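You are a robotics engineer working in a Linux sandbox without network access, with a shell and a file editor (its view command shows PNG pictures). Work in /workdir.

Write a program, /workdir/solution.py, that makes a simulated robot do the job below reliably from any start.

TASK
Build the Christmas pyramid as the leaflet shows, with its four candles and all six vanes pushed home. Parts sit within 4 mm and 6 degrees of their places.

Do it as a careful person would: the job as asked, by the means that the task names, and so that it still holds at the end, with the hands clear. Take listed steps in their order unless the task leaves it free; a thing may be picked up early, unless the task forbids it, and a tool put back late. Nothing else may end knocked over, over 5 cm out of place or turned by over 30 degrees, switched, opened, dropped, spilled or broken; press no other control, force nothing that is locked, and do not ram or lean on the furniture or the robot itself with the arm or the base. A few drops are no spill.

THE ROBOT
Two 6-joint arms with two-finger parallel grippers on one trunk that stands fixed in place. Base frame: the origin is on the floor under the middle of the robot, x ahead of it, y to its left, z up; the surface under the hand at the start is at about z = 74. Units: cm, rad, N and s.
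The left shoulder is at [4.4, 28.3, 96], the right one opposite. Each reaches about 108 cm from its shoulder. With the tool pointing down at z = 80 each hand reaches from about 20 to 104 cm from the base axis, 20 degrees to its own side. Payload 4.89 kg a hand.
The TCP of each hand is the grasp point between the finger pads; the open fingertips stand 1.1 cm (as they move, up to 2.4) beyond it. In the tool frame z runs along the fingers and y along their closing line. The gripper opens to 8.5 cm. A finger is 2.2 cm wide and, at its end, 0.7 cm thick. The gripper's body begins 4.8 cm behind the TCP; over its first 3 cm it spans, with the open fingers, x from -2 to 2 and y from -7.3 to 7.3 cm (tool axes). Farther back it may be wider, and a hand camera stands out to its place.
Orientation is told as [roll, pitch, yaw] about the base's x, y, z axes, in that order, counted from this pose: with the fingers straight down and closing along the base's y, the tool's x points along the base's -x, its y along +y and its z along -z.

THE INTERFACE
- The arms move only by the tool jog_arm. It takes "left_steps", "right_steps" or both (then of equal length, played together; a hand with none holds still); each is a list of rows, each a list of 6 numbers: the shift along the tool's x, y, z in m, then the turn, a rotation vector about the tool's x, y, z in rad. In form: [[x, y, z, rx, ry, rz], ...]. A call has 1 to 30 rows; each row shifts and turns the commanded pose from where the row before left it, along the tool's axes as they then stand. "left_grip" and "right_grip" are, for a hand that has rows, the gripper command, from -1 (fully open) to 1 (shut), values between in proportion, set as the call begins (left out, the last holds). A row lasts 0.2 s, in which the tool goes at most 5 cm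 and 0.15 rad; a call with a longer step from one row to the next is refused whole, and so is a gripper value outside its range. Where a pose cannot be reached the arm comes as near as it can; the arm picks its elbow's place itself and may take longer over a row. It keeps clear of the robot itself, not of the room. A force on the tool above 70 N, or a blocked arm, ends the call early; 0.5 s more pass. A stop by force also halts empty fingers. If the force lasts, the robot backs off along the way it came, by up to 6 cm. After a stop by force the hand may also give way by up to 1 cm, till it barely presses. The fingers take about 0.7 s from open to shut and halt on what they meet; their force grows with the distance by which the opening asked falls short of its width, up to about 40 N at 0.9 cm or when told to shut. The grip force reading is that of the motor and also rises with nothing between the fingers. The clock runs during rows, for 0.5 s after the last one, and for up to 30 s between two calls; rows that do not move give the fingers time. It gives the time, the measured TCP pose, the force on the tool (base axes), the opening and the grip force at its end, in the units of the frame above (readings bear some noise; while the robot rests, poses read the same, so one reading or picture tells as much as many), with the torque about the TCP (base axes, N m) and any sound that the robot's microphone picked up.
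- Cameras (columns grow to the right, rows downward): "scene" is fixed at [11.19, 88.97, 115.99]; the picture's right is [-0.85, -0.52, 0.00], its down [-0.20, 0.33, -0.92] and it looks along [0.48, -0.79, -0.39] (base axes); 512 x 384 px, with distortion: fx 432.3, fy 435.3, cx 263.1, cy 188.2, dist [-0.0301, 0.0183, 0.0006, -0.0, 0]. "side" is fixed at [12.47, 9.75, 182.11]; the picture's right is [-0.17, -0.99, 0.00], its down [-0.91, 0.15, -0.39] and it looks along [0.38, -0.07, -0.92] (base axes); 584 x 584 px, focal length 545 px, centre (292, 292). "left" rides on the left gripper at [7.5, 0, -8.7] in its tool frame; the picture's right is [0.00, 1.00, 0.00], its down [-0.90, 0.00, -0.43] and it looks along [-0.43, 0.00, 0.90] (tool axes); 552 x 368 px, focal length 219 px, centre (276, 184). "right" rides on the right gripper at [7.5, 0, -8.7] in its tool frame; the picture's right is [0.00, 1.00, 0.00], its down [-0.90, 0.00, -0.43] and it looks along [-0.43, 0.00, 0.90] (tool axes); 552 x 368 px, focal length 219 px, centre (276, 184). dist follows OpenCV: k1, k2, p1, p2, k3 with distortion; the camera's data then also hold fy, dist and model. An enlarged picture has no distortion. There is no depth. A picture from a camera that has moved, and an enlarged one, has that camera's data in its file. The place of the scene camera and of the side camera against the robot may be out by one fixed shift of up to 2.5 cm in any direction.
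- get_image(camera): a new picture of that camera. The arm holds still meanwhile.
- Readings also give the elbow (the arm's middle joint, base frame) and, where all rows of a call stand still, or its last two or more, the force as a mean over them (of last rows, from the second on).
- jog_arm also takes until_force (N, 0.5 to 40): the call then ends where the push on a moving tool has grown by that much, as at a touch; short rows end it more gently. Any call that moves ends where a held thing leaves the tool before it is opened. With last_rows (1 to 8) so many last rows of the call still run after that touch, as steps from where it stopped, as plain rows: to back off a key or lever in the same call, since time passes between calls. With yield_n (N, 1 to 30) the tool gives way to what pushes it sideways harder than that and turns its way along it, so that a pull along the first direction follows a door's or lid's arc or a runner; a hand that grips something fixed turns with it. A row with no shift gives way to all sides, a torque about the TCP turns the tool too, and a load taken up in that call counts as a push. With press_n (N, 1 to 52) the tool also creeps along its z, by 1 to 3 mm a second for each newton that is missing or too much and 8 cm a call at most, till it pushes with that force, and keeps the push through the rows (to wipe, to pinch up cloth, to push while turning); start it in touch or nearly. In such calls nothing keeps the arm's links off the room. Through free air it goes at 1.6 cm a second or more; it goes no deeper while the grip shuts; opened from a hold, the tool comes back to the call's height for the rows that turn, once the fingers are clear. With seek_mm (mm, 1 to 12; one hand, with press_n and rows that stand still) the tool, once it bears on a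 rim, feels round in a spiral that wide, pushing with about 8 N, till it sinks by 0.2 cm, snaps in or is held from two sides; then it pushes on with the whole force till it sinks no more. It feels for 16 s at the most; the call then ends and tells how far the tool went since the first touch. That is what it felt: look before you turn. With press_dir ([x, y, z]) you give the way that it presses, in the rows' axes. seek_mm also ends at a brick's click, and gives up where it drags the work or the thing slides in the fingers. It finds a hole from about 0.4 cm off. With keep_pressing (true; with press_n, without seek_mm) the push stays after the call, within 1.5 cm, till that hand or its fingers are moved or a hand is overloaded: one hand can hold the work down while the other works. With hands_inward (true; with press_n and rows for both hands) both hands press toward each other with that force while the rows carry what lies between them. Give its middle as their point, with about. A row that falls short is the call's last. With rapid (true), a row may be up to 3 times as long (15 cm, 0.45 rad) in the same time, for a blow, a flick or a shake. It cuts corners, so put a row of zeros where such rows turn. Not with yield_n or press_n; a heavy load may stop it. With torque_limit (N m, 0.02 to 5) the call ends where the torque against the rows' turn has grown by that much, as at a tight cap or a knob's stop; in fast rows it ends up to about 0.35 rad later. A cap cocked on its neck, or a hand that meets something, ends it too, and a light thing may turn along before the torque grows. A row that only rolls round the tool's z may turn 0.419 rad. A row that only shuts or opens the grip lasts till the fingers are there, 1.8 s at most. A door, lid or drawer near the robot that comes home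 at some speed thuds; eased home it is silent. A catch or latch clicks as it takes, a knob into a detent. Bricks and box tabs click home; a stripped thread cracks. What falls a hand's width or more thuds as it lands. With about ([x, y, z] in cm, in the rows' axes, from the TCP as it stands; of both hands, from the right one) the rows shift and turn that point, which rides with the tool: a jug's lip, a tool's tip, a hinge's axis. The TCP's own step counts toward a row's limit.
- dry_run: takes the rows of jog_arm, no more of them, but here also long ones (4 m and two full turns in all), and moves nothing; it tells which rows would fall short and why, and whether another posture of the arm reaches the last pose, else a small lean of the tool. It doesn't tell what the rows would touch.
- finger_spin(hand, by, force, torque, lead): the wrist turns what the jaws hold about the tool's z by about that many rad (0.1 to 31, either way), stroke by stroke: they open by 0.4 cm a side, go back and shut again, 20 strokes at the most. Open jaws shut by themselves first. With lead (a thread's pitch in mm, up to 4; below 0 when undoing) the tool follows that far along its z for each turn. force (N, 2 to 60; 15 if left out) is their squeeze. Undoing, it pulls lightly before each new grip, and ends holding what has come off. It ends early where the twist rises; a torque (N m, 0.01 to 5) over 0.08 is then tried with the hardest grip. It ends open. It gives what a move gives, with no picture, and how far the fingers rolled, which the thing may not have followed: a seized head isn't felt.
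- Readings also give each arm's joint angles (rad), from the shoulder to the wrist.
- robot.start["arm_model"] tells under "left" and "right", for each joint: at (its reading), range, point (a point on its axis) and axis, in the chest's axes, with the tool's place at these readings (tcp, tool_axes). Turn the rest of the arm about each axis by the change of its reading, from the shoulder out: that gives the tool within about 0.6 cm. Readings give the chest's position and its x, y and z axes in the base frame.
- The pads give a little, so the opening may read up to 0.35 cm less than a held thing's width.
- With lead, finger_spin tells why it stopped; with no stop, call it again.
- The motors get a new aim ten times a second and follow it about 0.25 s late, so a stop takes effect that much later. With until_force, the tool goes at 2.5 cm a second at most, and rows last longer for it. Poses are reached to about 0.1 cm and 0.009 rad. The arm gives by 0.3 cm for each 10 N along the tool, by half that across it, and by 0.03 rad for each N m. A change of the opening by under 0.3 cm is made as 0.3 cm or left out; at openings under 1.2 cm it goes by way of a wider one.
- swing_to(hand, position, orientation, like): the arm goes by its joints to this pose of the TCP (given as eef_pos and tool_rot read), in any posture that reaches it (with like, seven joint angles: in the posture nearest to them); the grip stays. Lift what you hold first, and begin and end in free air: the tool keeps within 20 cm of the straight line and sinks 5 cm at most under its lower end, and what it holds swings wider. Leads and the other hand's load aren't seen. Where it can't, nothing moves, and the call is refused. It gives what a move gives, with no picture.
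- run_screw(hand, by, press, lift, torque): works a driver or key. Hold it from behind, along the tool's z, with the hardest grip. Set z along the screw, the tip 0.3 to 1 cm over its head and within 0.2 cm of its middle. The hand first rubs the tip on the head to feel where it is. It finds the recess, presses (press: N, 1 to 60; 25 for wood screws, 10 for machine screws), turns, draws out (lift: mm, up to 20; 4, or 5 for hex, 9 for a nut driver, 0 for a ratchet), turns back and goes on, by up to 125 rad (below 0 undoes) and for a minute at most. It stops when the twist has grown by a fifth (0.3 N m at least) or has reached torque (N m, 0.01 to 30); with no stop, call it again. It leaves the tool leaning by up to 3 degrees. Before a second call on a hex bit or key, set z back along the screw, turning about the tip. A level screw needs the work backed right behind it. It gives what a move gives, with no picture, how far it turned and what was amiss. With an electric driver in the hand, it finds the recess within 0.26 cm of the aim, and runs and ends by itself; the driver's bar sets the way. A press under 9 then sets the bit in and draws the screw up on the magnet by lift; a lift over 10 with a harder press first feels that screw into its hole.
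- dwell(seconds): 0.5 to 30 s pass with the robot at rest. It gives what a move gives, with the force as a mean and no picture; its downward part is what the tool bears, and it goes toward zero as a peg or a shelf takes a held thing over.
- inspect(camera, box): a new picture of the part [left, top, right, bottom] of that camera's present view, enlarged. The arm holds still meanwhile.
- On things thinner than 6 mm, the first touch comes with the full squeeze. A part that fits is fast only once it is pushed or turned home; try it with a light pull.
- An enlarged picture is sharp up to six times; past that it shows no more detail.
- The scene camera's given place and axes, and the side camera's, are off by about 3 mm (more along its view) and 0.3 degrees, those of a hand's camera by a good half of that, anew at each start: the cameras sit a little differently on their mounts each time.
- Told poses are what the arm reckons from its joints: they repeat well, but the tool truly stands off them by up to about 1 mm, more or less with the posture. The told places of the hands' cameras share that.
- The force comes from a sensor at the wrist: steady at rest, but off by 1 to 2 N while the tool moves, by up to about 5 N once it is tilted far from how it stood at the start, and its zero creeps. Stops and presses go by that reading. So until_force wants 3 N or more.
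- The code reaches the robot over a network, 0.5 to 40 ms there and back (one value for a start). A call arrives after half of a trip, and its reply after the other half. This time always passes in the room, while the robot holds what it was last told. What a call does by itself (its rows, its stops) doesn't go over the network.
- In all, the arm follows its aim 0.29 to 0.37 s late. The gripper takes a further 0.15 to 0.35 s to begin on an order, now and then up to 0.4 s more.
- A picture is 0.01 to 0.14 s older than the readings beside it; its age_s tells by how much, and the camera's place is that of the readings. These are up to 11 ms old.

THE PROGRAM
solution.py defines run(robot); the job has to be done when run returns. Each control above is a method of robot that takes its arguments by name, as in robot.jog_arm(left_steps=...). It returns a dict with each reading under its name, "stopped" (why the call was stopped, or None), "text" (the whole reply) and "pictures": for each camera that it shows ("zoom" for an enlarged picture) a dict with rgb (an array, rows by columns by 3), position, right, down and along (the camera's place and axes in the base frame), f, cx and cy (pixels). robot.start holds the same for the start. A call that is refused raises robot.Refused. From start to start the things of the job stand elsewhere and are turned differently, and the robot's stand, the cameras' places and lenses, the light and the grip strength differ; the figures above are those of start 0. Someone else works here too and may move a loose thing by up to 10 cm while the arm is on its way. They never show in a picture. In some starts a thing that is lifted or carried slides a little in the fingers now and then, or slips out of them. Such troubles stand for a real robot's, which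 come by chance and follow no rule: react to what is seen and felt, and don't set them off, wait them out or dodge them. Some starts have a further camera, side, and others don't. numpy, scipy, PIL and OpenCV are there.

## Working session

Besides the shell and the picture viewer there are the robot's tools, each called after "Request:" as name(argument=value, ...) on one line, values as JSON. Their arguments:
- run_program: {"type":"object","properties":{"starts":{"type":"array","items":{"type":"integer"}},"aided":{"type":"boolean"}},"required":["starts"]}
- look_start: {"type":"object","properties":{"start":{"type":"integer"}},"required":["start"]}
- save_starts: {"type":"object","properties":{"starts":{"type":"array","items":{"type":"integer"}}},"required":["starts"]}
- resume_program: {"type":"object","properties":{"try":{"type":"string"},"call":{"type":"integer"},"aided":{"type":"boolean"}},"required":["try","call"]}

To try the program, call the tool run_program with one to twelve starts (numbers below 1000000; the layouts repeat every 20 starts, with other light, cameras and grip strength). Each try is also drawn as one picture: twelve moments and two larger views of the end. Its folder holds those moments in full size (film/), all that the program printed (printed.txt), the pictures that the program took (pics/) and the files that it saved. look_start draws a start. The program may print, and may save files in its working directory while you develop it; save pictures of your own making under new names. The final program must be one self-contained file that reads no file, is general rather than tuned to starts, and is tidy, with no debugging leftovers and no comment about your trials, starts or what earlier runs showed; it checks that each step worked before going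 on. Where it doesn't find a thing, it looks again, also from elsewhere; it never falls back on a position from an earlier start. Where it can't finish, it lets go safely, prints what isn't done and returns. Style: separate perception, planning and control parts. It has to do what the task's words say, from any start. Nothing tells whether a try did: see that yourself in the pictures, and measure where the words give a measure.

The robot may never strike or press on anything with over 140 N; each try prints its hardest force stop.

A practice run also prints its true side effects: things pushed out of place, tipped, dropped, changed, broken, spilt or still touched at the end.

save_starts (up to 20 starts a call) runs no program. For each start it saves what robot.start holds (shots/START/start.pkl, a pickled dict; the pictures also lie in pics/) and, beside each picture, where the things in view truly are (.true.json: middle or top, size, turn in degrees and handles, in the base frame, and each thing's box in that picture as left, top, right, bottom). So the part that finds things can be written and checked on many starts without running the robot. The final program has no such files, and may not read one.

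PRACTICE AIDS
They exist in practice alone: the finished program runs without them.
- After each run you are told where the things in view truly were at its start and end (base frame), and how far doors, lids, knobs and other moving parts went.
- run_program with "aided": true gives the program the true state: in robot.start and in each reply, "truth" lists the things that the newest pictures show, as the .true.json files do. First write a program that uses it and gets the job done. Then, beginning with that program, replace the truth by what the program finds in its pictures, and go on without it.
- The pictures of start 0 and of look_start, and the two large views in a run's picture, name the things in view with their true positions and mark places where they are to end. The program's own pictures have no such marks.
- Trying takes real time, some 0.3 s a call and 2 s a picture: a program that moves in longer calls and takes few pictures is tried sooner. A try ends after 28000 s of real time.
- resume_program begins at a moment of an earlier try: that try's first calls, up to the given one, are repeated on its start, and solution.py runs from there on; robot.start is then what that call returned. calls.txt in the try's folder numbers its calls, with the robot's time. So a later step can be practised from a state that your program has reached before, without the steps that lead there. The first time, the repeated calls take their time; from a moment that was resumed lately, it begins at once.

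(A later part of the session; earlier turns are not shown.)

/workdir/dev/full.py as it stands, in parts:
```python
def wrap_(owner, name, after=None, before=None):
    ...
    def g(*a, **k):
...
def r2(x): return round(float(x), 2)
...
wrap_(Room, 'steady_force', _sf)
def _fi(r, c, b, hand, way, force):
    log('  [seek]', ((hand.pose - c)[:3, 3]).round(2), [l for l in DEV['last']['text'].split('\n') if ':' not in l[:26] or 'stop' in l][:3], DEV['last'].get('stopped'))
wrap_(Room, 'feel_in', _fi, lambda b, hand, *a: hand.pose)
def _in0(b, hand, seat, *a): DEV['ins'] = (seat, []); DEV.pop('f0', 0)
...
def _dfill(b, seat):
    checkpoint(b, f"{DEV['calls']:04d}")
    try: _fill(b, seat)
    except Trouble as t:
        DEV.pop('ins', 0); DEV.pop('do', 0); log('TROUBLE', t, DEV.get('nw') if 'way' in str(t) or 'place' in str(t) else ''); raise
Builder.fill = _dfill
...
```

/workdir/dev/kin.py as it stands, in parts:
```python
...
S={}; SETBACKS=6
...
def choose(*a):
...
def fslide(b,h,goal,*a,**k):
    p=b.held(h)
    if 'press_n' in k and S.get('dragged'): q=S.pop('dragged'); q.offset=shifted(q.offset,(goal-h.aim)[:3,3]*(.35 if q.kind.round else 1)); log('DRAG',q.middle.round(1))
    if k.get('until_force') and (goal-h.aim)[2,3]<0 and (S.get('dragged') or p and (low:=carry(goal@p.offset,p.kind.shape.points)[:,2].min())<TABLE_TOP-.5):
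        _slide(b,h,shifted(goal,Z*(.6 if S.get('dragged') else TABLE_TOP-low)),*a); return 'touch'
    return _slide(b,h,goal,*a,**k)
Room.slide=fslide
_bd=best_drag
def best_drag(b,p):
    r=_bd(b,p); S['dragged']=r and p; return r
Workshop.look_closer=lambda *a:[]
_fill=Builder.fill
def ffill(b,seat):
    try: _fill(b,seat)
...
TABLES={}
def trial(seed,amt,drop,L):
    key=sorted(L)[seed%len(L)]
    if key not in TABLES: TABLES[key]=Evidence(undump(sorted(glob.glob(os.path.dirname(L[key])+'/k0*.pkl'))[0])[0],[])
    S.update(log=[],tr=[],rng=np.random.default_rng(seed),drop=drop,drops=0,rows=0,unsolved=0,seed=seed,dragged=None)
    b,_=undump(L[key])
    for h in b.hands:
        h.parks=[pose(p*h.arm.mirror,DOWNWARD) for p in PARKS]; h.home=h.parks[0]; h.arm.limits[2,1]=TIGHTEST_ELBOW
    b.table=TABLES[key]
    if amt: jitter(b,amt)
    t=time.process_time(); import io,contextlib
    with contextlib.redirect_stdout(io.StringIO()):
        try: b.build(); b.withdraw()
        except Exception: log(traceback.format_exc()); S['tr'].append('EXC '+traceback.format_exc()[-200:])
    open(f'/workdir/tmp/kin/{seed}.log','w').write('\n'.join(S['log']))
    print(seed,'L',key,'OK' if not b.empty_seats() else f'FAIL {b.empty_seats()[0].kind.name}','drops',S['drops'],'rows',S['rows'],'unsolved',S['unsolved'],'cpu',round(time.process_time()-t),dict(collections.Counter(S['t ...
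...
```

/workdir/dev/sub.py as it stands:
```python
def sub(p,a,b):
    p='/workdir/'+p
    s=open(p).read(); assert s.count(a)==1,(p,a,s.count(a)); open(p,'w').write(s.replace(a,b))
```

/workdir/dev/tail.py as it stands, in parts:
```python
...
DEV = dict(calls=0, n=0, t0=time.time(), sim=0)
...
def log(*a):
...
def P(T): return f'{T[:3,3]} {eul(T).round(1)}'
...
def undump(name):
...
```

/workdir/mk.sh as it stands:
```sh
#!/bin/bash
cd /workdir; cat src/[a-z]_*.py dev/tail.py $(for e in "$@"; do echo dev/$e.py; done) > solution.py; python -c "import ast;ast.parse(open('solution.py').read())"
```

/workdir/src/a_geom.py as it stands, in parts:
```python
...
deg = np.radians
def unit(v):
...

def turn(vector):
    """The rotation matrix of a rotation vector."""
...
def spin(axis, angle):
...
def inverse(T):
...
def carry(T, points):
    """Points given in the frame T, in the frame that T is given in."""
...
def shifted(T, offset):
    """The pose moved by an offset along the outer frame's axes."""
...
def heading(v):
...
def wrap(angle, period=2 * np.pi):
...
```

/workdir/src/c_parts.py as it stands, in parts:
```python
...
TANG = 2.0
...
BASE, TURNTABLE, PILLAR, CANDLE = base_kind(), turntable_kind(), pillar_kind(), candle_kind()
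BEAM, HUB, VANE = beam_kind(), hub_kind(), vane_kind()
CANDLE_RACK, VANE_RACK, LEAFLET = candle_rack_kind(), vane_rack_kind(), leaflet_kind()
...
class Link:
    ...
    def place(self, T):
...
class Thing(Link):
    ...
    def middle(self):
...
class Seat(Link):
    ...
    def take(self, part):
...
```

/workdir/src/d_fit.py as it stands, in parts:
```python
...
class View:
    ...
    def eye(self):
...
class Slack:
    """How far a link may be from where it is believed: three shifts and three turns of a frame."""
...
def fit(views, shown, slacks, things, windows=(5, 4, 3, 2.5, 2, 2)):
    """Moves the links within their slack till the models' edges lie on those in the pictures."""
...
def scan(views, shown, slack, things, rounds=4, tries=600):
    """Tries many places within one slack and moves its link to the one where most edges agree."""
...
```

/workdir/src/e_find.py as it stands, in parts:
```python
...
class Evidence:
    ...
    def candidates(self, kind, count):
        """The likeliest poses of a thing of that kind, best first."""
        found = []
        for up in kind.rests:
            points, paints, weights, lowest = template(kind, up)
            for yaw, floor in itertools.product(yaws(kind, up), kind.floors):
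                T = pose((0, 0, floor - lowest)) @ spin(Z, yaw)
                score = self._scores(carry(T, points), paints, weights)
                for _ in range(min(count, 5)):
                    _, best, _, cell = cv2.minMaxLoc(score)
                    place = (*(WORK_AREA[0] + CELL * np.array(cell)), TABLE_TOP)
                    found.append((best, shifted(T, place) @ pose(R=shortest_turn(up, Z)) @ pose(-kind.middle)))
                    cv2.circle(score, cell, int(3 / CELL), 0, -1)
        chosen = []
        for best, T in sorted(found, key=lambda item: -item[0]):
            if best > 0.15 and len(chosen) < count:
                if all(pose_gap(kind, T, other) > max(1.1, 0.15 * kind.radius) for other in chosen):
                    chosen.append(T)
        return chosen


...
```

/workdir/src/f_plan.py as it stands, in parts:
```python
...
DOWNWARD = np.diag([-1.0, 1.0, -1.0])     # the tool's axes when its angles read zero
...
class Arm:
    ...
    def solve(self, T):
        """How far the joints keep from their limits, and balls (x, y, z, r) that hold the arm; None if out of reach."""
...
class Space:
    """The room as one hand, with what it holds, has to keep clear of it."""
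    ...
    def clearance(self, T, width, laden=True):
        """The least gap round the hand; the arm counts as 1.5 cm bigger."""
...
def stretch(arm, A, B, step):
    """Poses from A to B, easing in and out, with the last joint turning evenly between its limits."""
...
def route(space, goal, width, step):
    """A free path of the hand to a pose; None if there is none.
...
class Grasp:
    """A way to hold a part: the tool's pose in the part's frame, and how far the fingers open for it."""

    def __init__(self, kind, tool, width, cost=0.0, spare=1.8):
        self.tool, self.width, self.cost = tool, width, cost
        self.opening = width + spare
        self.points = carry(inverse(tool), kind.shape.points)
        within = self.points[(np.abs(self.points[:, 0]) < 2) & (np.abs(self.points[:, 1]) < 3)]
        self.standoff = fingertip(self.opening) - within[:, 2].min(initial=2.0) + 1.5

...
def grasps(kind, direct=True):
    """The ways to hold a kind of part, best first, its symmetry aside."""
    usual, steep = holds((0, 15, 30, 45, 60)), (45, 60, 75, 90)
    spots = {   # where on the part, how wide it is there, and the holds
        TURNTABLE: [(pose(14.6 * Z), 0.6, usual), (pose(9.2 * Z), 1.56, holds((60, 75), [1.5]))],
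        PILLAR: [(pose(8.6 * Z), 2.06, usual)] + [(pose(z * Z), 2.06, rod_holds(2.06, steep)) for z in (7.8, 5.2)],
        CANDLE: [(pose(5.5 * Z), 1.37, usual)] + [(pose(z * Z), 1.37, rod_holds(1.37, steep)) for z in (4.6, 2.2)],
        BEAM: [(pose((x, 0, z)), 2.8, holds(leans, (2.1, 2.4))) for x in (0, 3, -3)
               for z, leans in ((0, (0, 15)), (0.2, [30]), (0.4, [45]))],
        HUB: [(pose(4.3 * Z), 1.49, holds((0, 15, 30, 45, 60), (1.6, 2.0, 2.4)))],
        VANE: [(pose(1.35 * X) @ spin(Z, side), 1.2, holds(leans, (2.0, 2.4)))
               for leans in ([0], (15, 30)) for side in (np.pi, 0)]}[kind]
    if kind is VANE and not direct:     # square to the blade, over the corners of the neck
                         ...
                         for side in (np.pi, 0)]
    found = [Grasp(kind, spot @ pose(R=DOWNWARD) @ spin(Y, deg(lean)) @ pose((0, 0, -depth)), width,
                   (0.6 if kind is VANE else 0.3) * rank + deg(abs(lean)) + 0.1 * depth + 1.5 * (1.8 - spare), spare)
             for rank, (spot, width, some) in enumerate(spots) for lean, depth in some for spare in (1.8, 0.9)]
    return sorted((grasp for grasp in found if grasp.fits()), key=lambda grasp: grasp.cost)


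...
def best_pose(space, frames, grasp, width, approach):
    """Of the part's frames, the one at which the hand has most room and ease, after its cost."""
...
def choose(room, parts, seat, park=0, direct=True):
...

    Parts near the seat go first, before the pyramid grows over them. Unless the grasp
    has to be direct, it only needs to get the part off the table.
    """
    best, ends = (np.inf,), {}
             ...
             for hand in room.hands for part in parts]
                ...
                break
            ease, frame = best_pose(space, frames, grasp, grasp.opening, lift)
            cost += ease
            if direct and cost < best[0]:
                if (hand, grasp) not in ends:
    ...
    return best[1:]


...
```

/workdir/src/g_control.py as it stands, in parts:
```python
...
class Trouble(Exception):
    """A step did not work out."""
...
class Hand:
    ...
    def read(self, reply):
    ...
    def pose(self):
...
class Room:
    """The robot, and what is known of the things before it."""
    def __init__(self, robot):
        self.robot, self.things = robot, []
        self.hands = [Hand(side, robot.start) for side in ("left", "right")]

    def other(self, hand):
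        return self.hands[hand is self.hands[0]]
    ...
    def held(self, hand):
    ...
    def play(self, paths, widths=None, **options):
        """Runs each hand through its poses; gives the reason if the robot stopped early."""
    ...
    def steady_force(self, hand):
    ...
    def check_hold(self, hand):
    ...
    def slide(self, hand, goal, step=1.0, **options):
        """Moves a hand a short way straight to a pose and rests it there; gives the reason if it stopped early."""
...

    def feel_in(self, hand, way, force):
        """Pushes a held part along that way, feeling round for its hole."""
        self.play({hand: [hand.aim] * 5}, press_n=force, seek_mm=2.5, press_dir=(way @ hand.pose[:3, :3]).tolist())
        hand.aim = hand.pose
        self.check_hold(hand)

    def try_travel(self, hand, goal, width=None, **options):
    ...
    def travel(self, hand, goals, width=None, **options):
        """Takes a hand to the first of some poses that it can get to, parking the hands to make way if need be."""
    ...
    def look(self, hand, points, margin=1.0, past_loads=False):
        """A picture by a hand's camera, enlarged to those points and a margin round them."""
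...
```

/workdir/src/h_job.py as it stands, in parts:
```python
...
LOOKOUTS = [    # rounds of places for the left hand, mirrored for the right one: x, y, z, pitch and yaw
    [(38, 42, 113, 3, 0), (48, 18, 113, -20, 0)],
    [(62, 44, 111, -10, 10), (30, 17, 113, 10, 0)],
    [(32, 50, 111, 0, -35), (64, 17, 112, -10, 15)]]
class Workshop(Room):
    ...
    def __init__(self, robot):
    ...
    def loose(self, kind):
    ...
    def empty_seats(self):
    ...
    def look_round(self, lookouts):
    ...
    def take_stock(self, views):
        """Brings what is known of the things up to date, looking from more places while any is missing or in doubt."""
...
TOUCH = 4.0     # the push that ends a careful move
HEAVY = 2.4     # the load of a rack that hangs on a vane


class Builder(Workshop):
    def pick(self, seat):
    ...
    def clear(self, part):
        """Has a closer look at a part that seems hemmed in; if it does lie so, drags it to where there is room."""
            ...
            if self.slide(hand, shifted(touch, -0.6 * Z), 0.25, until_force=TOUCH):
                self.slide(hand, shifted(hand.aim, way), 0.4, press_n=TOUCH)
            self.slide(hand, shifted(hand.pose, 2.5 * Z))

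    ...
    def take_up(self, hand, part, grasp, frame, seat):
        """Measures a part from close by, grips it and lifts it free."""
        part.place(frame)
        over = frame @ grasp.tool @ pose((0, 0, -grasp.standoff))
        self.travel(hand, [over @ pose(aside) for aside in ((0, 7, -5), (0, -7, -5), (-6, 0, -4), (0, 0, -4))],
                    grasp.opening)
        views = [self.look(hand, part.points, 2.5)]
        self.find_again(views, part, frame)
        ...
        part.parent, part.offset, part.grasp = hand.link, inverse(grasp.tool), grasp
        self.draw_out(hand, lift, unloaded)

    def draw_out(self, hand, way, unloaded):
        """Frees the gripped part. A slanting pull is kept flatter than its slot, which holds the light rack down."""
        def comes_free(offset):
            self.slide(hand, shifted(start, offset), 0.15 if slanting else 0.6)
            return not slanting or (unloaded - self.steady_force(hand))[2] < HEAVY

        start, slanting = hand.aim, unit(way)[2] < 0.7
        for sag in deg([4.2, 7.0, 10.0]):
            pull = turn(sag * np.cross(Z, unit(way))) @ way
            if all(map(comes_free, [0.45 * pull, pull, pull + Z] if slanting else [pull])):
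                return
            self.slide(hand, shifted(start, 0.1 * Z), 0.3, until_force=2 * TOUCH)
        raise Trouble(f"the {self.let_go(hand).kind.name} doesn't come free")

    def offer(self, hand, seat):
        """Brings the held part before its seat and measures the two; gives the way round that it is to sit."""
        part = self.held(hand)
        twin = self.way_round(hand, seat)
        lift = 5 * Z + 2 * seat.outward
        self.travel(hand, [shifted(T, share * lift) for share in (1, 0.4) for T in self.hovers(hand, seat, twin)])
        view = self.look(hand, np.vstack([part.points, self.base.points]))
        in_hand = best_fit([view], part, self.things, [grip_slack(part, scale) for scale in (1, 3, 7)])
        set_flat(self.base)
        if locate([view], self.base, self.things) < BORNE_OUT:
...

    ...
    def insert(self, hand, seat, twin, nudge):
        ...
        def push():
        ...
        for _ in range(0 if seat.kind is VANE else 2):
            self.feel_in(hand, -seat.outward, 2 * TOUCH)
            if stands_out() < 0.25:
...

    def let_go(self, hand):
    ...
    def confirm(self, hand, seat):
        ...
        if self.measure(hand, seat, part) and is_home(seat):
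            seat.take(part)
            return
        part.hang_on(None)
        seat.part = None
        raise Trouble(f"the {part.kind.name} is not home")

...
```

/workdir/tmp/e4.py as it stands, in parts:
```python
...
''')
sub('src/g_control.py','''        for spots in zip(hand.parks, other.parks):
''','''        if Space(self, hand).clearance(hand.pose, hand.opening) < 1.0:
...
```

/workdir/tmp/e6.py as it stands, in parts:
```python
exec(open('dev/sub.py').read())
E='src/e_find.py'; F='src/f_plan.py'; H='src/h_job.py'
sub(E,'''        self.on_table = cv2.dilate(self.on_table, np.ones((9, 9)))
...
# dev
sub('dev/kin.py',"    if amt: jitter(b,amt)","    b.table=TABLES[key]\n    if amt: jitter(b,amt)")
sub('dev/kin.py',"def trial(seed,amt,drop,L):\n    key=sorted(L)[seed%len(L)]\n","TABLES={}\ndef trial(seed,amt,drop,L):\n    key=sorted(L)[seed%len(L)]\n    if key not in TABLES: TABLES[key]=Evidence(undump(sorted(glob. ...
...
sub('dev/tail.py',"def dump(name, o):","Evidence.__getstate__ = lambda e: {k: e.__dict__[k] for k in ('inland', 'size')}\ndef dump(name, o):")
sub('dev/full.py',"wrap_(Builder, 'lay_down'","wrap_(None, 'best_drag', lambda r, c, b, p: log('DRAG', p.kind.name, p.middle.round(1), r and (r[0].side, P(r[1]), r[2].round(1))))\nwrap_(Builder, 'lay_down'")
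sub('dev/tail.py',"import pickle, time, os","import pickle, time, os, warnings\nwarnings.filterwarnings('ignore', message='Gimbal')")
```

View /workdir/tmp/a.png

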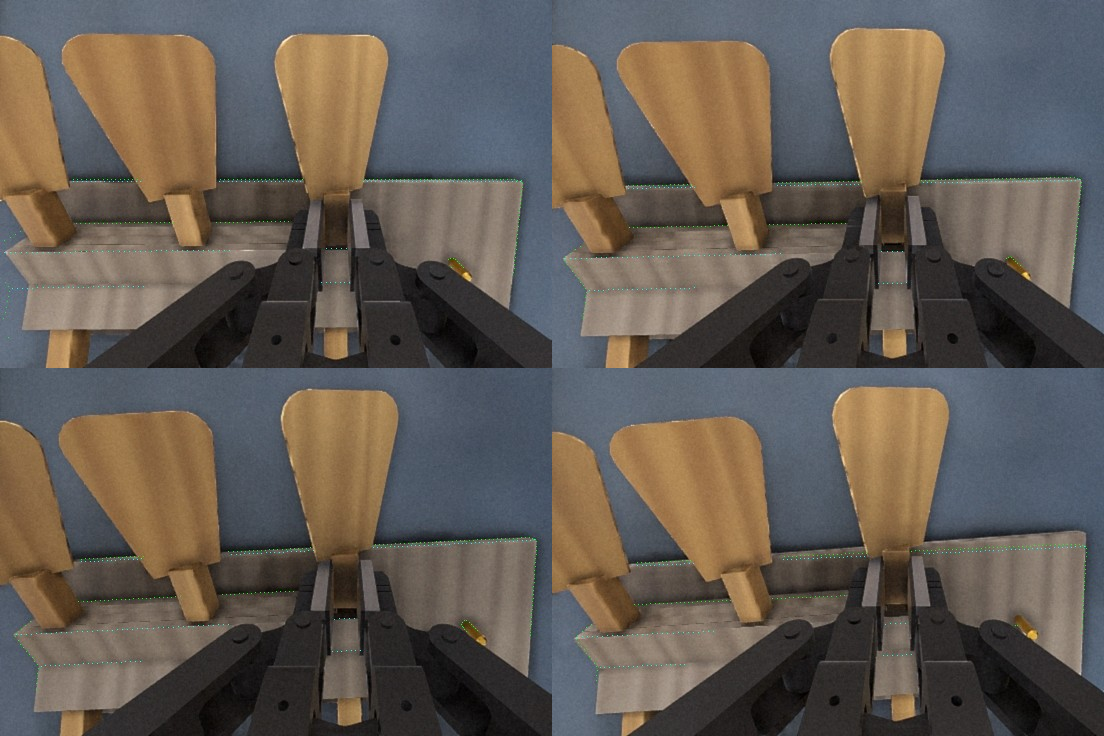

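```bash
cd /workdir; cat > dev/exp.py <<'E'
RESUME='/workdir/runs/028_start8/ck_0365.pkl'
CFG=[(0,4.2,0,0),(2.5,0,0,0),(2.5,-3,0,0),(2.5,3,0,0),(1.7,0,1.5,0),(1.7,0,0,2.0)]
def xdraw(b, hand, way, unloaded):
    part=b.held(hand); rack=b.loose(VANE_RACK)[0]; cfg=DEV['cfg']; up,sag,wy,wp=cfg
    oc=[x for x in b.things if x is not rack]
    def shot():
        v=b.look(hand,np.vstack([rack.points,part.points]),1)
        s=Slack(rack,(.6,.6,0),(0,0,.04),pose(rack.middle)); scan([v],[rack],s,oc); fit([v],[rack],[s],oc); return rack.pose
    R0=shot(); start=hand.aim; mouth=part.pose[:3,3]; piv=carry(part.pose,-X); side=unit(np.cross(Z,way)); nrm=np.cross(unit(way),side)
    d=turn(deg(sag)*side)@unit(way)
    def at(s,p,y): return pose(piv+s*d)@spin(side,-deg(p))@spin(nrm,deg(y))@pose(-piv)@start
    if up: b.slide(hand,at(0,up,0),.15)
    n=12; path=[at(1.5*k/n,up+wp*np.sin(k*np.pi/3),wy*np.sin(k*np.pi/3)) for k in range(1,n+1)]
    b.play({hand:path+path[-1:]*3})
    f=b.steady_force(hand)-unloaded; R1=shot(); mv=carry(R1@inverse(R0),mouth)-mouth
    log('TRIAL',cfg,'x',carry(inverse(R0),mouth)[:2].round(0),'drag',r2(mv@unit(way)),'fz',r2(f[2]),'yaw',r2(np.degrees(wrap(heading(R1[:3,0])-heading(R0[:3,0])))))
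    back=max(0,min(1.5,mv@unit(way)))
    b.slide(hand,shifted(at(0,1.0,0),-back*np.array([0,0,0])),.15)
    b.let_go(hand)
    for t in b.loose(VANE):
        if t is not part: pass
Builder.draw_out=xdraw
def xbuild(b):
    seat=b.empty_seats()[0]
    for rnd in range(5):
        b.take_stock(b.look_round(LOOKOUTS[0]))
        vs=sorted(b.loose(VANE),key=lambda t:tuple(t.middle.round(-0)[:1]))
        part=vs[rnd%len(vs)]
        for cfg in CFG:
            DEV['cfg']=cfg
            try:
                c=choose(b,[part],seat,0,True); b.take_up(*c,seat)
            except Trouble as t: log('TROUBLE',t); break
Builder.build=xbuild
E
./mk.sh full exp
```

```text
(no output)
```

Request:
resume_program(try="028_start8", call=365)

```text
start 8: the program ran to its end; ended at 676 s after 27 calls; force stops 0; side effects: none; picture: runs/030_start8/film.png
truly, at the start (base frame, cm): pyramid base middle [38.1, -6.2, 75.7], turned -89.0 degrees; pyramid turntable middle [60.7, 39.9, 82.1], turned 158.0 degrees; turned pillar middle [55.0, 19.3, 81.3], turned 170.0 degrees; turned pillar middle [53.8, 12.9, 81.3], turned 170.0 degrees; thin candle middle [44.3, 33.4, 78.3], turned 170.0 degrees; thin candle middle [43.2, 27.3, 78.3], turned 170.0 degrees; thin candle middle [42.1, 21.2, 78.3], turned 170.0 degrees; thin candle middle [41.0, 15.1, 78.3], turned 170.0 degrees; cross beam middle [28.6, 22.2, 74.6], turned -108.0 degrees; rotor hub middle [29.9, -27.8, 77.5], turned -99.0 degrees; rotor vane middle [39.3, -28.8, 78.0], turned 67.0 degrees; rotor vane middle [45.9, -31.6, 78.0], turned 67.0 degrees; rotor vane middle [52.6, -34.3, 78.0], turned 67.0 degrees; rotor vane middle [34.7, -39.9, 78.0], turned -113.0 degrees; rotor vane middle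 [41.3, -42.6, 78.0], turned -113.0 degrees; rotor vane middle [48.0, -45.4, 78.0], turned -113.0 degrees
truly, at the end (base frame, cm): pyramid base middle [38.1, -6.3, 75.7], turned -89.0 degrees; pyramid turntable middle [38.1, -6.3, 84.2], turned 97.0 degrees; turned pillar middle [38.2, -13.8, 82.5], turned 119.0 degrees; turned pillar middle [38.0, 1.2, 82.5], turned 176.0 degrees; thin candle middle [45.0, -12.1, 79.5], turned -21.0 degrees; thin candle middle [31.4, -12.4, 79.5], turned 139.0 degrees; thin candle middle [44.8, -0.2, 79.5], turned 139.0 degrees; thin candle middle [31.2, -0.4, 79.5], turned -156.0 degrees; cross beam middle [38.1, -6.3, 88.1], turned 91.0 degrees; rotor hub middle [38.1, -6.3, 92.9], turned -86.0 degrees; rotor vane middle [39.3, -28.7, 78.0], turned 68.0 degrees; rotor vane middle [38.5, -12.9, 93.5], turned -87.0 degrees; rotor vane middle [52.6, -34.2, 78.0], turned 68.0 degrees; rotor vane middle [34.8, -39.8, 78.1], turned -112.0 degrees; rotor vane middle [41.4, -42.5, 78.0], turned -112.0 degrees; rotor vane middle [48.1, -45.3, 78.0], turned -112.0 degrees
EXC TypeError("Builder.take_up() missing 4 required positional arguments: 'part', 'grasp', 'frame', and 'seat'")
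```

```bash
cd /workdir; grep -h "TRIAL\|TROUBLE\|EXC" runs/030_start8/log.txt | cut -d' ' -f3- | sort -s -k2,5
```

```text
TRIAL (0, 4.2, 0, 0) x [-7. -2.] drag 0.99 fz -4.1 yaw 3.22
EXC TypeError("Builder.take_up() missing 4 required positional arguments: 'part', 'grasp', 'frame', and 'seat'") [('run', 2265), ('run', 2102), ('xbuild', 2297)]
```

```bash
cd /workdir; python - <<'E'
exec(open('dev/sub.py').read())
sub('dev/exp.py',"""    b.let_go(hand)
    for t in b.loose(VANE):
        if t is not part: pass
""","""    b.let_go(hand); R2=shot(); part.offset=P0
    for t in b.loose(VANE): t.offset=R2@inverse(R0)@t.offset
""")
sub('dev/exp.py',"R0=shot(); start","P0=part.pose; R0=shot(); start")
sub('dev/exp.py',"c=choose(b,[part],seat,0,True); b.take_up(*c,seat)","c=choose(b,[part],seat,0,True) or choose(b,[part],seat,0,False)\n                if not c: b.take_stock(b.look_round(LOOKOUTS[0])); c=choose(b,[part],seat,0,True)\n                if c: b.take_up(*c,seat)")
E
./mk.sh full exp
```

```text
(no output)
```

Request:
resume_program(try="028_start8", call=365)

```text
start 8: the program ran to its end; ended at 1468 s after 567 calls; force stops 0; side effects: none; picture: runs/031_start8/film.png
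truly, at the start (base frame, cm): pyramid base middle [38.1, -6.2, 75.7], turned -89.0 degrees; pyramid turntable middle [60.7, 39.9, 82.1], turned 158.0 degrees; turned pillar middle [55.0, 19.3, 81.3], turned 170.0 degrees; turned pillar middle [53.8, 12.9, 81.3], turned 170.0 degrees; thin candle middle [44.3, 33.4, 78.3], turned 170.0 degrees; thin candle middle [43.2, 27.3, 78.3], turned 170.0 degrees; thin candle middle [42.1, 21.2, 78.3], turned 170.0 degrees; thin candle middle [41.0, 15.1, 78.3], turned 170.0 degrees; cross beam middle [28.6, 22.2, 74.6], turned -108.0 degrees; rotor hub middle [29.9, -27.8, 77.5], turned -99.0 degrees; rotor vane middle [39.3, -28.8, 78.0], turned 67.0 degrees; rotor vane middle [45.9, -31.6, 78.0], turned 67.0 degrees; rotor vane middle [52.6, -34.3, 78.0], turned 67.0 degrees; rotor vane middle [34.7, -39.9, 78.0], turned -113.0 degrees; rotor vane middle [41.3, -42.6, 78.0], turned -113.0 degrees; rotor vane middle [48.0, -45.4, 78.0], turned -113.0 degrees
truly, at the end (base frame, cm): pyramid base middle [38.1, -6.3, 75.7], turned -89.0 degrees; pyramid turntable middle [38.1, -6.3, 84.2], turned 97.0 degrees; turned pillar middle [38.2, -13.8, 82.5], turned 119.0 degrees; turned pillar middle [38.0, 1.2, 82.5], turned 176.0 degrees; thin candle middle [45.0, -12.1, 79.5], turned -21.0 degrees; thin candle middle [31.4, -12.4, 79.5], turned 139.0 degrees; thin candle middle [44.8, -0.2, 79.5], turned 139.0 degrees; thin candle middle [31.2, -0.4, 79.5], turned -156.0 degrees; cross beam middle [38.1, -6.3, 88.1], turned 91.0 degrees; rotor hub middle [38.1, -6.3, 92.9], turned -86.0 degrees; rotor vane middle [39.3, -28.4, 78.1], turned 68.0 degrees; rotor vane middle [38.5, -12.9, 93.5], turned -87.0 degrees; rotor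 vane middle [52.6, -33.6, 78.1], turned 70.0 degrees; rotor vane middle [34.9, -39.5, 78.1], turned -111.0 degrees; rotor vane middle [41.5, -42.2, 78.1], turned -112.0 degrees; rotor vane middle [48.0, -45.0, 78.1], turned -112.0 degrees
Not done: still to go in: vane, vane, vane, vane, vane.
```

```bash
cd /workdir; grep -h "TRIAL\|TROUBLE\|EXC" runs/031_start8/log.txt | cut -d' ' -f3- | sort -s -k2,5
```

```text
TRIAL (0, 4.2, 0, 0) x [-7. -2.] drag -0.03 fz 2.5 yaw 0.02
TRIAL (0, 4.2, 0, 0) x [-7.  2.] drag 0.11 fz 3.1 yaw -0.28
TRIAL (0, 4.2, 0, 0) x [-0. -2.] drag 0.03 fz 3.1 yaw -0.19
TRIAL (0, 4.2, 0, 0) x [ 7. -2.] drag 1.01 fz -4.2 yaw -2.25
TRIAL (0, 4.2, 0, 0) x [7. 2.] drag 0.04 fz 2.2 yaw 0.05
TRIAL (1.7, 0, 0, 2.0) x [-7. -2.] drag 0.25 fz -0.4 yaw 0.61
TRIAL (1.7, 0, 0, 2.0) x [-7.  2.] drag 0.81 fz -4.7 yaw -2.48
TRIAL (1.7, 0, 0, 2.0) x [-0. -2.] drag 0.26 fz -0.7 yaw -0.44
TRIAL (1.7, 0, 0, 2.0) x [ 7. -3.] drag 1.08 fz -5.0 yaw -2.25
TRIAL (1.7, 0, 0, 2.0) x [7. 3.] drag 0.59 fz -3.4 yaw 1.3
TRIAL (1.7, 0, 1.5, 0) x [-7. -3.] drag 0.7 fz -4.5 yaw 2.2
TRIAL (1.7, 0, 1.5, 0) x [-7.  2.] drag 0.38 fz -3.6 yaw -1.28
TRIAL (1.7, 0, 1.5, 0) x [-0. -3.] drag 0.23 fz 1.0 yaw -0.3
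TRIAL (1.7, 0, 1.5, 0) x [ 7. -3.] drag 0.05 fz -0.7 yaw -0.16
TRIAL (1.7, 0, 1.5, 0) x [7. 3.] drag 0.69 fz -4.4 yaw 1.53
TRIAL (2.5, -3, 0, 0) x [-7. -2.] drag 1.23 fz -5.1 yaw 3.63
TRIAL (2.5, -3, 0, 0) x [-7.  2.] drag 0.13 fz -0.3 yaw -0.34
TRIAL (2.5, -3, 0, 0) x [-0. -2.] drag 1.13 fz -6.3 yaw -2.72
TRIAL (2.5, -3, 0, 0) x [ 7. -3.] drag 0.85 fz -4.5 yaw -1.83
TRIAL (2.5, -3, 0, 0) x [7. 2.] drag 0.07 fz -0.5 yaw 0.1
TRIAL (2.5, 0, 0, 0) x [-7. -2.] drag 0.1 fz 2.5 yaw 0.2
TRIAL (2.5, 0, 0, 0) x [-7.  2.] drag 0.4 fz -3.3 yaw -1.25
TRIAL (2.5, 0, 0, 0) x [-0. -2.] drag 0.08 fz 1.2 yaw -0.15
TRIAL (2.5, 0, 0, 0) x [ 7. -3.] drag 0.07 fz 2.4 yaw -0.13
TRIAL (2.5, 0, 0, 0) x [7. 2.] drag 0.1 fz 1.3 yaw 0.25
TRIAL (2.5, 3, 0, 0) x [-7. -3.] drag 0.42 fz -3.0 yaw 1.21
TRIAL (2.5, 3, 0, 0) x [-7.  2.] drag 0.54 fz -1.9 yaw -1.76
TRIAL (2.5, 3, 0, 0) x [-0. -3.] drag 0.06 fz 1.3 yaw -0.2
TRIAL (2.5, 3, 0, 0) x [ 7. -3.] drag 0.06 fz 0.9 yaw -0.08
TRIAL (2.5, 3, 0, 0) x [7. 2.] drag 0.55 fz -3.6 yaw 1.28
```

```bash
cd /workdir; python - <<'E'
exec(open('dev/sub.py').read())
sub('dev/exp.py',"CFG=[(0,4.2,0,0),(2.5,0,0,0),(2.5,-3,0,0),(2.5,3,0,0),(1.7,0,1.5,0),(1.7,0,0,2.0)]","CFG=[(0,0,'p',2.0),(0,0,'p',3.5),(1.7,0,'p',3.0),(0,0,'loop',2.5),(1.7,0,'loop',2.5)]")
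sub('dev/exp.py',"""    n=12; path=[at(1.5*k/n,up+wp*np.sin(k*np.pi/3),wy*np.sin(k*np.pi/3)) for k in range(1,n+1)]
    b.play({hand:path+path[-1:]*3})
""","""    tr=[]
    if wy=='p':
        n=15; path=[at(0,up,0)]*4+[at(1.5*k/n,up,0) for k in range(1,n+1)]
        b.play({hand:path+path[-1:]*2},press_n=wp,press_dir=(-nrm@hand.pose[:3,:3]).tolist()); hand.aim=hand.pose; tr=[r2((hand.pose-at(1.5,up,0))[:3,3]@nrm)]
    else:
        sink=0.03
        for s in np.arange(0,1.51,.25):
            b.play({hand:[shifted(at(s,up,0),-sink*nrm)]*4}); f=(hand.force-unloaded)@nrm; tr.append(round(float(f),1))
            sink+=np.clip((wp-f)*.012,-.05,.08)
        tr.append(r2(sink))
""")
sub('dev/exp.py',"heading(R0[:3,0])))))","heading(R0[:3,0])))),tr)")
E
./mk.sh full exp
```

```text
(no output)
```

Request:
resume_program(try="028_start8", call=365)

```text
start 8: the program ran to its end; ended at 1404 s after 532 calls; force stops 0; side effects: none; picture: runs/032_start8/film.png
truly, at the start (base frame, cm): pyramid base middle [38.1, -6.2, 75.7], turned -89.0 degrees; pyramid turntable middle [60.7, 39.9, 82.1], turned 158.0 degrees; turned pillar middle [55.0, 19.3, 81.3], turned 170.0 degrees; turned pillar middle [53.8, 12.9, 81.3], turned 170.0 degrees; thin candle middle [44.3, 33.4, 78.3], turned 170.0 degrees; thin candle middle [43.2, 27.3, 78.3], turned 170.0 degrees; thin candle middle [42.1, 21.2, 78.3], turned 170.0 degrees; thin candle middle [41.0, 15.1, 78.3], turned 170.0 degrees; cross beam middle [28.6, 22.2, 74.6], turned -108.0 degrees; rotor hub middle [29.9, -27.8, 77.5], turned -99.0 degrees; rotor vane middle [39.3, -28.8, 78.0], turned 67.0 degrees; rotor vane middle [45.9, -31.6, 78.0], turned 67.0 degrees; rotor vane middle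 [52.6, -34.3, 78.0], turned 67.0 degrees; rotor vane middle [34.7, -39.9, 78.0], turned -113.0 degrees; rotor vane middle [41.3, -42.6, 78.0], turned -113.0 degrees; rotor vane middle [48.0, -45.4, 78.0], turned -113.0 degrees
truly, at the end (base frame, cm): pyramid base middle [38.1, -6.3, 75.7], turned -89.0 degrees; pyramid turntable middle [38.1, -6.3, 84.2], turned 97.0 degrees; turned pillar middle [38.2, -13.8, 82.5], turned 119.0 degrees; turned pillar middle [38.0, 1.2, 82.5], turned 176.0 degrees; thin candle middle [45.0, -12.1, 79.5], turned -21.0 degrees; thin candle middle [31.4, -12.4, 79.5], turned 139.0 degrees; thin candle middle [44.8, -0.2, 79.5], turned 139.0 degrees; thin candle middle [31.2, -0.4, 79.5], turned -156.0 degrees; cross beam middle [38.1, -6.3, 88.1], turned 91.0 degrees; rotor hub middle [38.1, -6.3, 92.9], turned -86.0 degrees; rotor vane middle [39.4, -29.7, 78.1], turned 67.0 degrees; rotor vane middle [38.5, -12.9, 93.5], turned -87.0 degrees; rotor vane middle [52.6, -35.0, 78.1], turned 69.0 degrees; rotor vane middle [34.9, -40.8, 78.1], turned -111.0 degrees; rotor vane middle [41.6, -43.5, 78.1], turned -112.0 degrees; rotor vane middle [48.3, -46.2, 78.1], turned -111.0 degrees
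Not done: still to go in: vane, vane, vane, vane, vane.
```

```bash
cd /workdir; grep -h "TRIAL\|TROUBLE\|EXC\|stop" runs/032_start8/log.txt | cut -d' ' -f3- | sort -s -k2,5 | cut -c1-170
```

```text
TRIAL (0, 0, 'loop', 2.5) x [-7. -3.] drag 1.11 fz -4.1 yaw 3.5 [0.0, -0.1, 0.9, 9.3, -4.2, -3.9, -3.8, 0.29]
TRIAL (0, 0, 'loop', 2.5) x [-7.  2.] drag 1.37 fz -4.1 yaw -3.32 [0.1, 0.1, 0.0, -0.1, 0.3, -4.3, -3.8, 0.33]
TRIAL (0, 0, 'loop', 2.5) x [-0. -3.] drag 0.11 fz 3.0 yaw -0.2 [-0.2, 0.5, 0.9, 3.4, 2.1, 2.5, 3.4, 0.09]
TRIAL (0, 0, 'loop', 2.5) x [ 7. -2.] drag 0.12 fz 2.8 yaw -0.26 [-0.0, 1.0, 0.7, 1.4, 2.4, 2.3, 3.1, 0.11]
TRIAL (0, 0, 'loop', 2.5) x [7. 2.] drag 0.2 fz 0.8 yaw 0.41 [0.1, 0.8, 1.5, 4.4, 2.3, 1.5, 1.2, 0.1]
TRIAL (0, 0, 'p', 2.0) x [-7. -2.] drag 0.12 fz 2.9 yaw 0.23 [-0.0]
TRIAL (0, 0, 'p', 2.0) x [-7.  2.] drag 1.45 fz -0.5 yaw -3.19 [-0.38]
TRIAL (0, 0, 'p', 2.0) x [-0. -2.] drag 0.08 fz 2.8 yaw -0.14 [-0.04]
TRIAL (0, 0, 'p', 2.0) x [ 7. -2.] drag 0.06 fz 0.5 yaw -0.19 [-0.06]
TRIAL (0, 0, 'p', 2.0) x [7. 2.] drag 0.13 fz 1.0 yaw 0.31 [-0.11]
TRIAL (0, 0, 'p', 3.5) x [-7. -2.] drag 1.23 fz 2.4 yaw 3.06 [-0.39]
TRIAL (0, 0, 'p', 3.5) x [-7.  2.] drag 1.45 fz -0.2 yaw -4.17 [-0.42]
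TRIAL (0, 0, 'p', 3.5) x [-0. -2.] drag 0.22 fz 3.0 yaw -0.33 [-0.07]
TRIAL (0, 0, 'p', 3.5) x [ 7. -2.] drag 0.52 fz 3.4 yaw -1.1 [-0.14]
TRIAL (0, 0, 'p', 3.5) x [7. 3.] drag 0.19 fz 2.7 yaw 0.39 [-0.07]
TRIAL (1.7, 0, 'loop', 2.5) x [-7. -3.] drag 0.15 fz 3.3 yaw 0.15 [0.9, 1.8, 1.9, 2.6, 2.7, 2.5, 4.3, 0.04]
TRIAL (1.7, 0, 'loop', 2.5) x [-7.  3.] drag 0.08 fz -0.8 yaw -0.17 [2.6, 1.8, 2.4, -0.2, 5.9, -0.8, -0.5, 0.1]
TRIAL (1.7, 0, 'loop', 2.5) x [-0. -2.] drag 0.07 fz 3.4 yaw -0.2 [0.5, -0.3, 1.3, 2.2, 2.3, 4.0, 3.6, 0.08]
TRIAL (1.7, 0, 'loop', 2.5) x [ 7. -2.] drag 0.25 fz 2.1 yaw -0.42 [0.3, 0.9, 2.4, 1.4, 1.6, 1.8, 1.6, 0.12]
TRIAL (1.7, 0, 'loop', 2.5) x [7. 2.] drag 0.16 fz 1.7 yaw 0.35 [0.3, 0.1, 2.1, 1.9, 1.9, 2.0, 2.3, 0.11]
TRIAL (1.7, 0, 'p', 3.0) x [-7. -2.] drag 0.2 fz 2.8 yaw 0.36 [-0.1]
TRIAL (1.7, 0, 'p', 3.0) x [-7.  2.] drag 0.07 fz 1.4 yaw -0.11 [-0.06]
TRIAL (1.7, 0, 'p', 3.0) x [-0. -2.] drag 0.04 fz 2.7 yaw -0.08 [-0.04]
TRIAL (1.7, 0, 'p', 3.0) x [ 7. -2.] drag 0.45 fz 2.3 yaw -0.89 [-0.16]
TRIAL (1.7, 0, 'p', 3.0) x [7. 2.] drag 0.05 fz 1.3 yaw 0.06 [-0.04]
```

```bash
cd /workdir; grep -h "CHOOSE" runs/028_start12/log.txt | head -2; cat > tmp/x.py <<'E'
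exec(open('/workdir/dev/t.py').read())
b,_=undump(sorted(glob.glob('runs/028_start12/ck_*'))[0])
seat=b.seats[0]; h,part,g,fr=choose(b,b.loose(TURNTABLE),seat)
over=fr@g.tool@pose((0,0,-g.standoff)); print(P(fr),P(fr@g.tool),g.standoff)
s=Space(b,h)
for a in ((0,0,0),(0,7,-5),(0,-7,-5),(-6,0,-4),(0,0,-4),(0,7,0),(0,-7,0),(-6,0,0),(6,0,0)):
    T=over@pose(a); r=h.arm.solve(T); print(a,P(T),r and r[0],s.clearance(T,g.opening), route(s,T,8.5,4.6) is not None)
E
python tmp/x.py
```

```text
[25 41s] CHOOSE (0, True) 2.4 turntable left [83.2 44.2 82. ] grasp [ 0.   0.  15.2] [180.   0. 180.] cpu 0.18
[42 66s] CHOOSE (0, True) 2.4 turntable left [83. 44. 82.] grasp [ 0.   0.  15.2] [180.   0. 180.] cpu 0.06
[80.957 45.013 73.965] [ 8.6 14.4 10.9] [85.063 43.497 88.521] [ 171.4  -14.4 -169.1] 5.450414446934193
(0, 0, 0) [86.535 42.953 93.741] [ 171.4  -14.4 -169.1] 0.3853424564081213 1.8197377743230887 True
(0, 7, -5) [86.834 49.301 99.539] [ 171.4  -14.4 -169.1] None -5.5 False
(0, -7, -5) [88.937 35.608 97.519] [ 171.4  -14.4 -169.1] None -5.5 False
(-6, 0, -4) [93.322 43.651 96.076] [ 171.4  -14.4 -169.1] None -5.5 False
(0, 0, -4) [87.616 42.554 97.571] [ 171.4  -14.4 -169.1] None -5.5 False
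(0, 7, 0) [85.484 49.8   94.751] [ 171.4  -14.4 -169.1] 0.453012858525129 4.0 True
(0, -7, 0) [87.587 36.107 92.731] [ 171.4  -14.4 -169.1] 0.2169689104509967 4.0 True
(-6, 0, 0) [92.241 44.05  92.246] [ 171.4  -14.4 -169.1] None -5.5 False
(6, 0, 0) [80.829 41.856 95.236] [ 171.4  -14.4 -169.1] 0.7866237015613824 4.0 True
```

```bash
cd /workdir; python - <<'E'
exec(open('dev/sub.py').read())
sub('src/g_control.py','''    def feel_in(self, hand, way, force):
        """Pushes a held part along that way, feeling round for its hole."""
        self.play({hand: [hand.aim] * 5}, press_n=force, seek_mm=2.5, press_dir=(way @ hand.pose[:3, :3]).tolist())
        hand.aim = hand.pose
        self.check_hold(hand)
''','''    def press(self, hand, way, force, offset=0 * Z, **options):
        """Pushes along that way with a steady force, while the hand creeps by an offset."""
        path = [hand.aim] * 4 + stretch(hand.arm, hand.aim, shifted(hand.aim, offset), 0.11)
        self.play({hand: path}, press_n=force, press_dir=(way @ hand.pose[:3, :3]).tolist(), **options)
        hand.aim = hand.pose
        self.check_hold(hand)
''')
sub('src/h_job.py',"self.feel_in(hand, -seat.outward, 2 * TOUCH)","self.press(hand, -seat.outward, 2 * TOUCH, seek_mm=2.5)")
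sub('src/h_job.py',"self.slide(hand, shifted(hand.aim, way), 0.4, press_n=TOUCH)","self.press(hand, -Z, TOUCH, way)")
s=open('src/h_job.py').read()
a=s.index("    def draw_out("); b=s.index("    def offer(")
s=s[:a]+'''    def draw_out(self, hand, way, unloaded):
        """Frees the gripped vane from its slanting slot.

        It droops there, and jams as soon as the light rack lifts. So it is first raised
        in line with the slot, and then slid along the slot's floor under a light push.
        """
        def comes_free(goal):
            self.slide(hand, goal, 0.2)
            return (unloaded - self.steady_force(hand))[2] < HEAVY

        start, pivot = hand.aim, carry(self.held(hand).pose, -TANG / 2 * X)
        across = unit(np.cross(way, Z))
        for rise in deg([1.8, 2.6, 1.0]):
            raised = pose(pivot) @ spin(across, rise) @ pose(-pivot) @ start
            self.slide(hand, raised)
            self.press(hand, np.cross(unit(way), across), 2.8, 0.85 * TANG * unit(way))
            out = shifted(hand.pose, way - 0.85 * TANG * unit(way))
            if comes_free(out) and comes_free(shifted(out, Z)):
                return
            self.slide(hand, start, 0.3, until_force=2 * TOUCH)
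        raise Trouble(f"the {self.let_go(hand).kind.name} doesn't come free")

'''+s[b:]
open('src/h_job.py','w').write(s)
sub('src/h_job.py',"""        self.draw_out(hand, lift, unloaded)
""","""        if unit(lift)[2] < 0.7:
            self.draw_out(hand, lift, unloaded)
        else:
            self.slide(hand, shifted(hand.aim, lift), 0.6)
""")
sub('src/h_job.py',"""        self.travel(hand, [over @ pose(aside) for aside in ((0, 7, -5), (0, -7, -5), (-6, 0, -4), (0, 0, -4))],
                    grasp.opening)
""","""        self.travel(hand, [over @ pose(aside) for aside in SIDELONG], grasp.opening)
""")
sub('src/h_job.py',"""HEAVY = 2.4     # the load of a rack that hangs on a vane
""","""HEAVY = 2.4     # the load of a rack that hangs on a vane
SIDELONG = [    # where a hand may stand for its first look at a part, from over it, in the tool's frame
    (0, 7, -5), (0, -7, -5), (-6, 0, -4), (0, 7, 0), (0, -7, 0), (6, 0, -2), (0, 0, -4), (0, 0, 0)]
""")
# attempts
sub('src/f_plan.py',"""    def __init__(self, kind, tool, width, cost=0.0, spare=1.8):
        self.tool, self.width, self.cost = tool, width, cost
""","""    def __init__(self, kind, tool, width, cost=0.0, spare=1.8, family=None):
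        self.tool, self.width, self.cost = tool, width, cost
        self.family = family    # shared by grasps that hardly differ
""")
sub('src/f_plan.py',"""    found = [Grasp(kind, spot @ pose(R=DOWNWARD) @ spin(Y, deg(lean)) @ pose((0, 0, -depth)), width,
                   (0.6 if kind is VANE else 0.3) * rank + deg(abs(lean)) + 0.1 * depth + 1.5 * (1.8 - spare), spare)
             for rank, (spot, width, some) in enumerate(spots) for lean, depth in some for spare in (1.8, 0.9)]
""","""    found = []
    for rank, (spot, width, some) in enumerate(spots):
        for (lean, depth), spare in itertools.product(some, (1.8, 0.9)):
            tool = spot @ pose(R=DOWNWARD) @ spin(Y, deg(lean)) @ pose((0, 0, -depth))
            cost = (0.6 if kind is VANE else 0.3) * rank + deg(abs(lean)) + 0.1 * depth + 1.5 * (1.8 - spare)
            found.append(Grasp(kind, tool, width, cost, spare, (kind, rank, lean)))
""")
sub('src/f_plan.py',"""            ease, frame = best_pose(space, frames, grasp, grasp.opening, lift)
            cost += ease
""","""            ease, frame = best_pose(space, frames, grasp, grasp.opening, lift)
            cost += ease + 0.25 * room.attempts[hand, grasp.family] ** 2
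""")
sub('src/f_plan.py',"""    Parts near the seat go first, before the pyramid grows over them. Unless the grasp
    has to be direct, it only needs to get the part off the table.
""","""    Parts near the seat go first, before the pyramid grows over them, and grasps that have
    failed go last. Unless the grasp has to be direct, it only needs to get the part off the table.
""")
sub('src/g_control.py',"""        self.hands = [Hand(side, robot.start) for side in ("left", "right")]
""","""        self.hands = [Hand(side, robot.start) for side in ("left", "right")]
        self.attempts = collections.Counter()   # by hand and family of grasps, since a part last went home
""")
sub('src/h_job.py',"""        part.place(frame)
        over =""","""        self.attempts[hand, grasp.family] += 1
        part.place(frame)
        over =""")
sub('src/h_job.py',"""            seat.take(part)
            return
""","""            seat.take(part)
            self.attempts.clear()
            return
""")
sub('dev/full.py',"def _fi(r, c, b, hand, way, force):\n    log(","def _fi(r, c, b, hand, way, force, *a, **k):\n    if DEV.get('do'): return DEV['do'][1].append(('sink', r2((hand.pose - c)[:3, 3] @ way), r2((hand.force - DEV['do'][0]) @ -way)))\n    log(")
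sub('dev/full.py',"wrap_(Room, 'feel_in', _fi, lambda b, hand, *a: hand.pose)","wrap_(Room, 'press', _fi, lambda b, hand, *a, **k: hand.pose)")
sub('dev/full.py',"DEV.pop('ins', 0); DEV.pop('do', 0); log('TROUBLE', t,","DEV.pop('ins', 0); log('TROUBLE', t, DEV.pop('do', ('', ''))[1],")
sub('dev/kin.py',"    b.table=TABLES[key]","    b.table=TABLES[key]; b.attempts=collections.Counter()")
sub('dev/kin.py',"""    if 'press_n' in k and S.get('dragged'): q=S.pop('dragged'); q.offset=shifted(q.offset,(goal-h.aim)[:3,3]*(.35 if q.kind.round else 1)); log('DRAG',q.middle.round(1))
""","")
sub('dev/kin.py',"Room.slide=fslide\n","""Room.slide=fslide
_press=Room.press
def fpress(b,h,way,f,off=0*Z,**k):
    if S.get('dragged'): q=S.pop('dragged'); q.offset=shifted(q.offset,off*(.35 if q.kind.round else 1)); log('DRAG',q.middle.round(1))
    _press(b,h,way,f,off,**k)
Room.press=fpress
""")
sub('dev/tail.py',"    for h in b.hands:\n        h.read(robot.start)","    b.attempts=collections.Counter()\n    for h in b.hands:\n        h.read(robot.start)")
E
python - <<'E'
exec(open('/workdir/dev/t.py').read())
print(len(stretch(None or type('A',(),{'roll':lambda s,T:0})(),np.eye(4),np.eye(4),.11)))
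way=unit([1,0,.3]); across=unit(np.cross(way,Z)); print(carry(spin(across,.1),way)-way, np.cross(way,across))
E
cat > dev/exp.py <<'E'
RESUME='/workdir/runs/028_start8/ck_0365.pkl'
E
./mk.sh full exp
```

```text
1
[-0.033  0.     0.094] [ 0.287  0.    -0.958]
```

Request:
resume_program(try="028_start8", call=365)

```text
start 8: the program ran to its end; ended at 1047 s after 228 calls; force stops 0; side effects: none; picture: runs/033_start8/film.png
truly, at the start (base frame, cm): pyramid base middle [38.1, -6.2, 75.7], turned -89.0 degrees; pyramid turntable middle [60.7, 39.9, 82.1], turned 158.0 degrees; turned pillar middle [55.0, 19.3, 81.3], turned 170.0 degrees; turned pillar middle [53.8, 12.9, 81.3], turned 170.0 degrees; thin candle middle [44.3, 33.4, 78.3], turned 170.0 degrees; thin candle middle [43.2, 27.3, 78.3], turned 170.0 degrees; thin candle middle [42.1, 21.2, 78.3], turned 170.0 degrees; thin candle middle [41.0, 15.1, 78.3], turned 170.0 degrees; cross beam middle [28.6, 22.2, 74.6], turned -108.0 degrees; rotor hub middle [29.9, -27.8, 77.5], turned -99.0 degrees; rotor vane middle [39.3, -28.8, 78.0], turned 67.0 degrees; rotor vane middle [45.9, -31.6, 78.0], turned 67.0 degrees; rotor vane middle [52.6, -34.3, 78.0], turned 67.0 degrees; rotor vane middle [34.7, -39.9, 78.0], turned -113.0 degrees; rotor vane middle [41.3, -42.6, 78.0], turned -113.0 degrees; rotor vane middle [48.0, -45.4, 78.0], turned -113.0 degrees
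truly, at the end (base frame, cm): pyramid base middle [38.1, -6.3, 75.7], turned -89.0 degrees; pyramid turntable middle [38.1, -6.3, 84.2], turned 97.0 degrees; turned pillar middle [38.2, -13.8, 82.5], turned 118.0 degrees; turned pillar middle [38.0, 1.2, 82.5], turned 176.0 degrees; thin candle middle [45.0, -12.1, 79.5], turned -21.0 degrees; thin candle middle [31.4, -12.4, 79.5], turned 139.0 degrees; thin candle middle [44.8, -0.2, 79.5], turned 139.0 degrees; thin candle middle [31.2, -0.4, 79.5], turned -156.0 degrees; cross beam middle [38.1, -6.2, 88.1], turned 91.0 degrees; rotor hub middle [38.1, -6.3, 92.9], turned -86.0 degrees; rotor vane middle [32.6, -9.9, 93.6], turned -147.0 degrees; rotor vane middle [38.5, -12.9, 93.7], turned -86.0 degrees; rotor vane middle [32.2, -3.3, 93.7], turned 153.0 degrees; rotor vane middle [37.7, 0.3, 93.7], turned 94.0 degrees; rotor vane middle [44.0, -9.2, 93.7], turned -26.0 degrees; rotor vane middle [43.6, -2.7, 93.7], turned 33.0 degrees
The pyramid is built.
```

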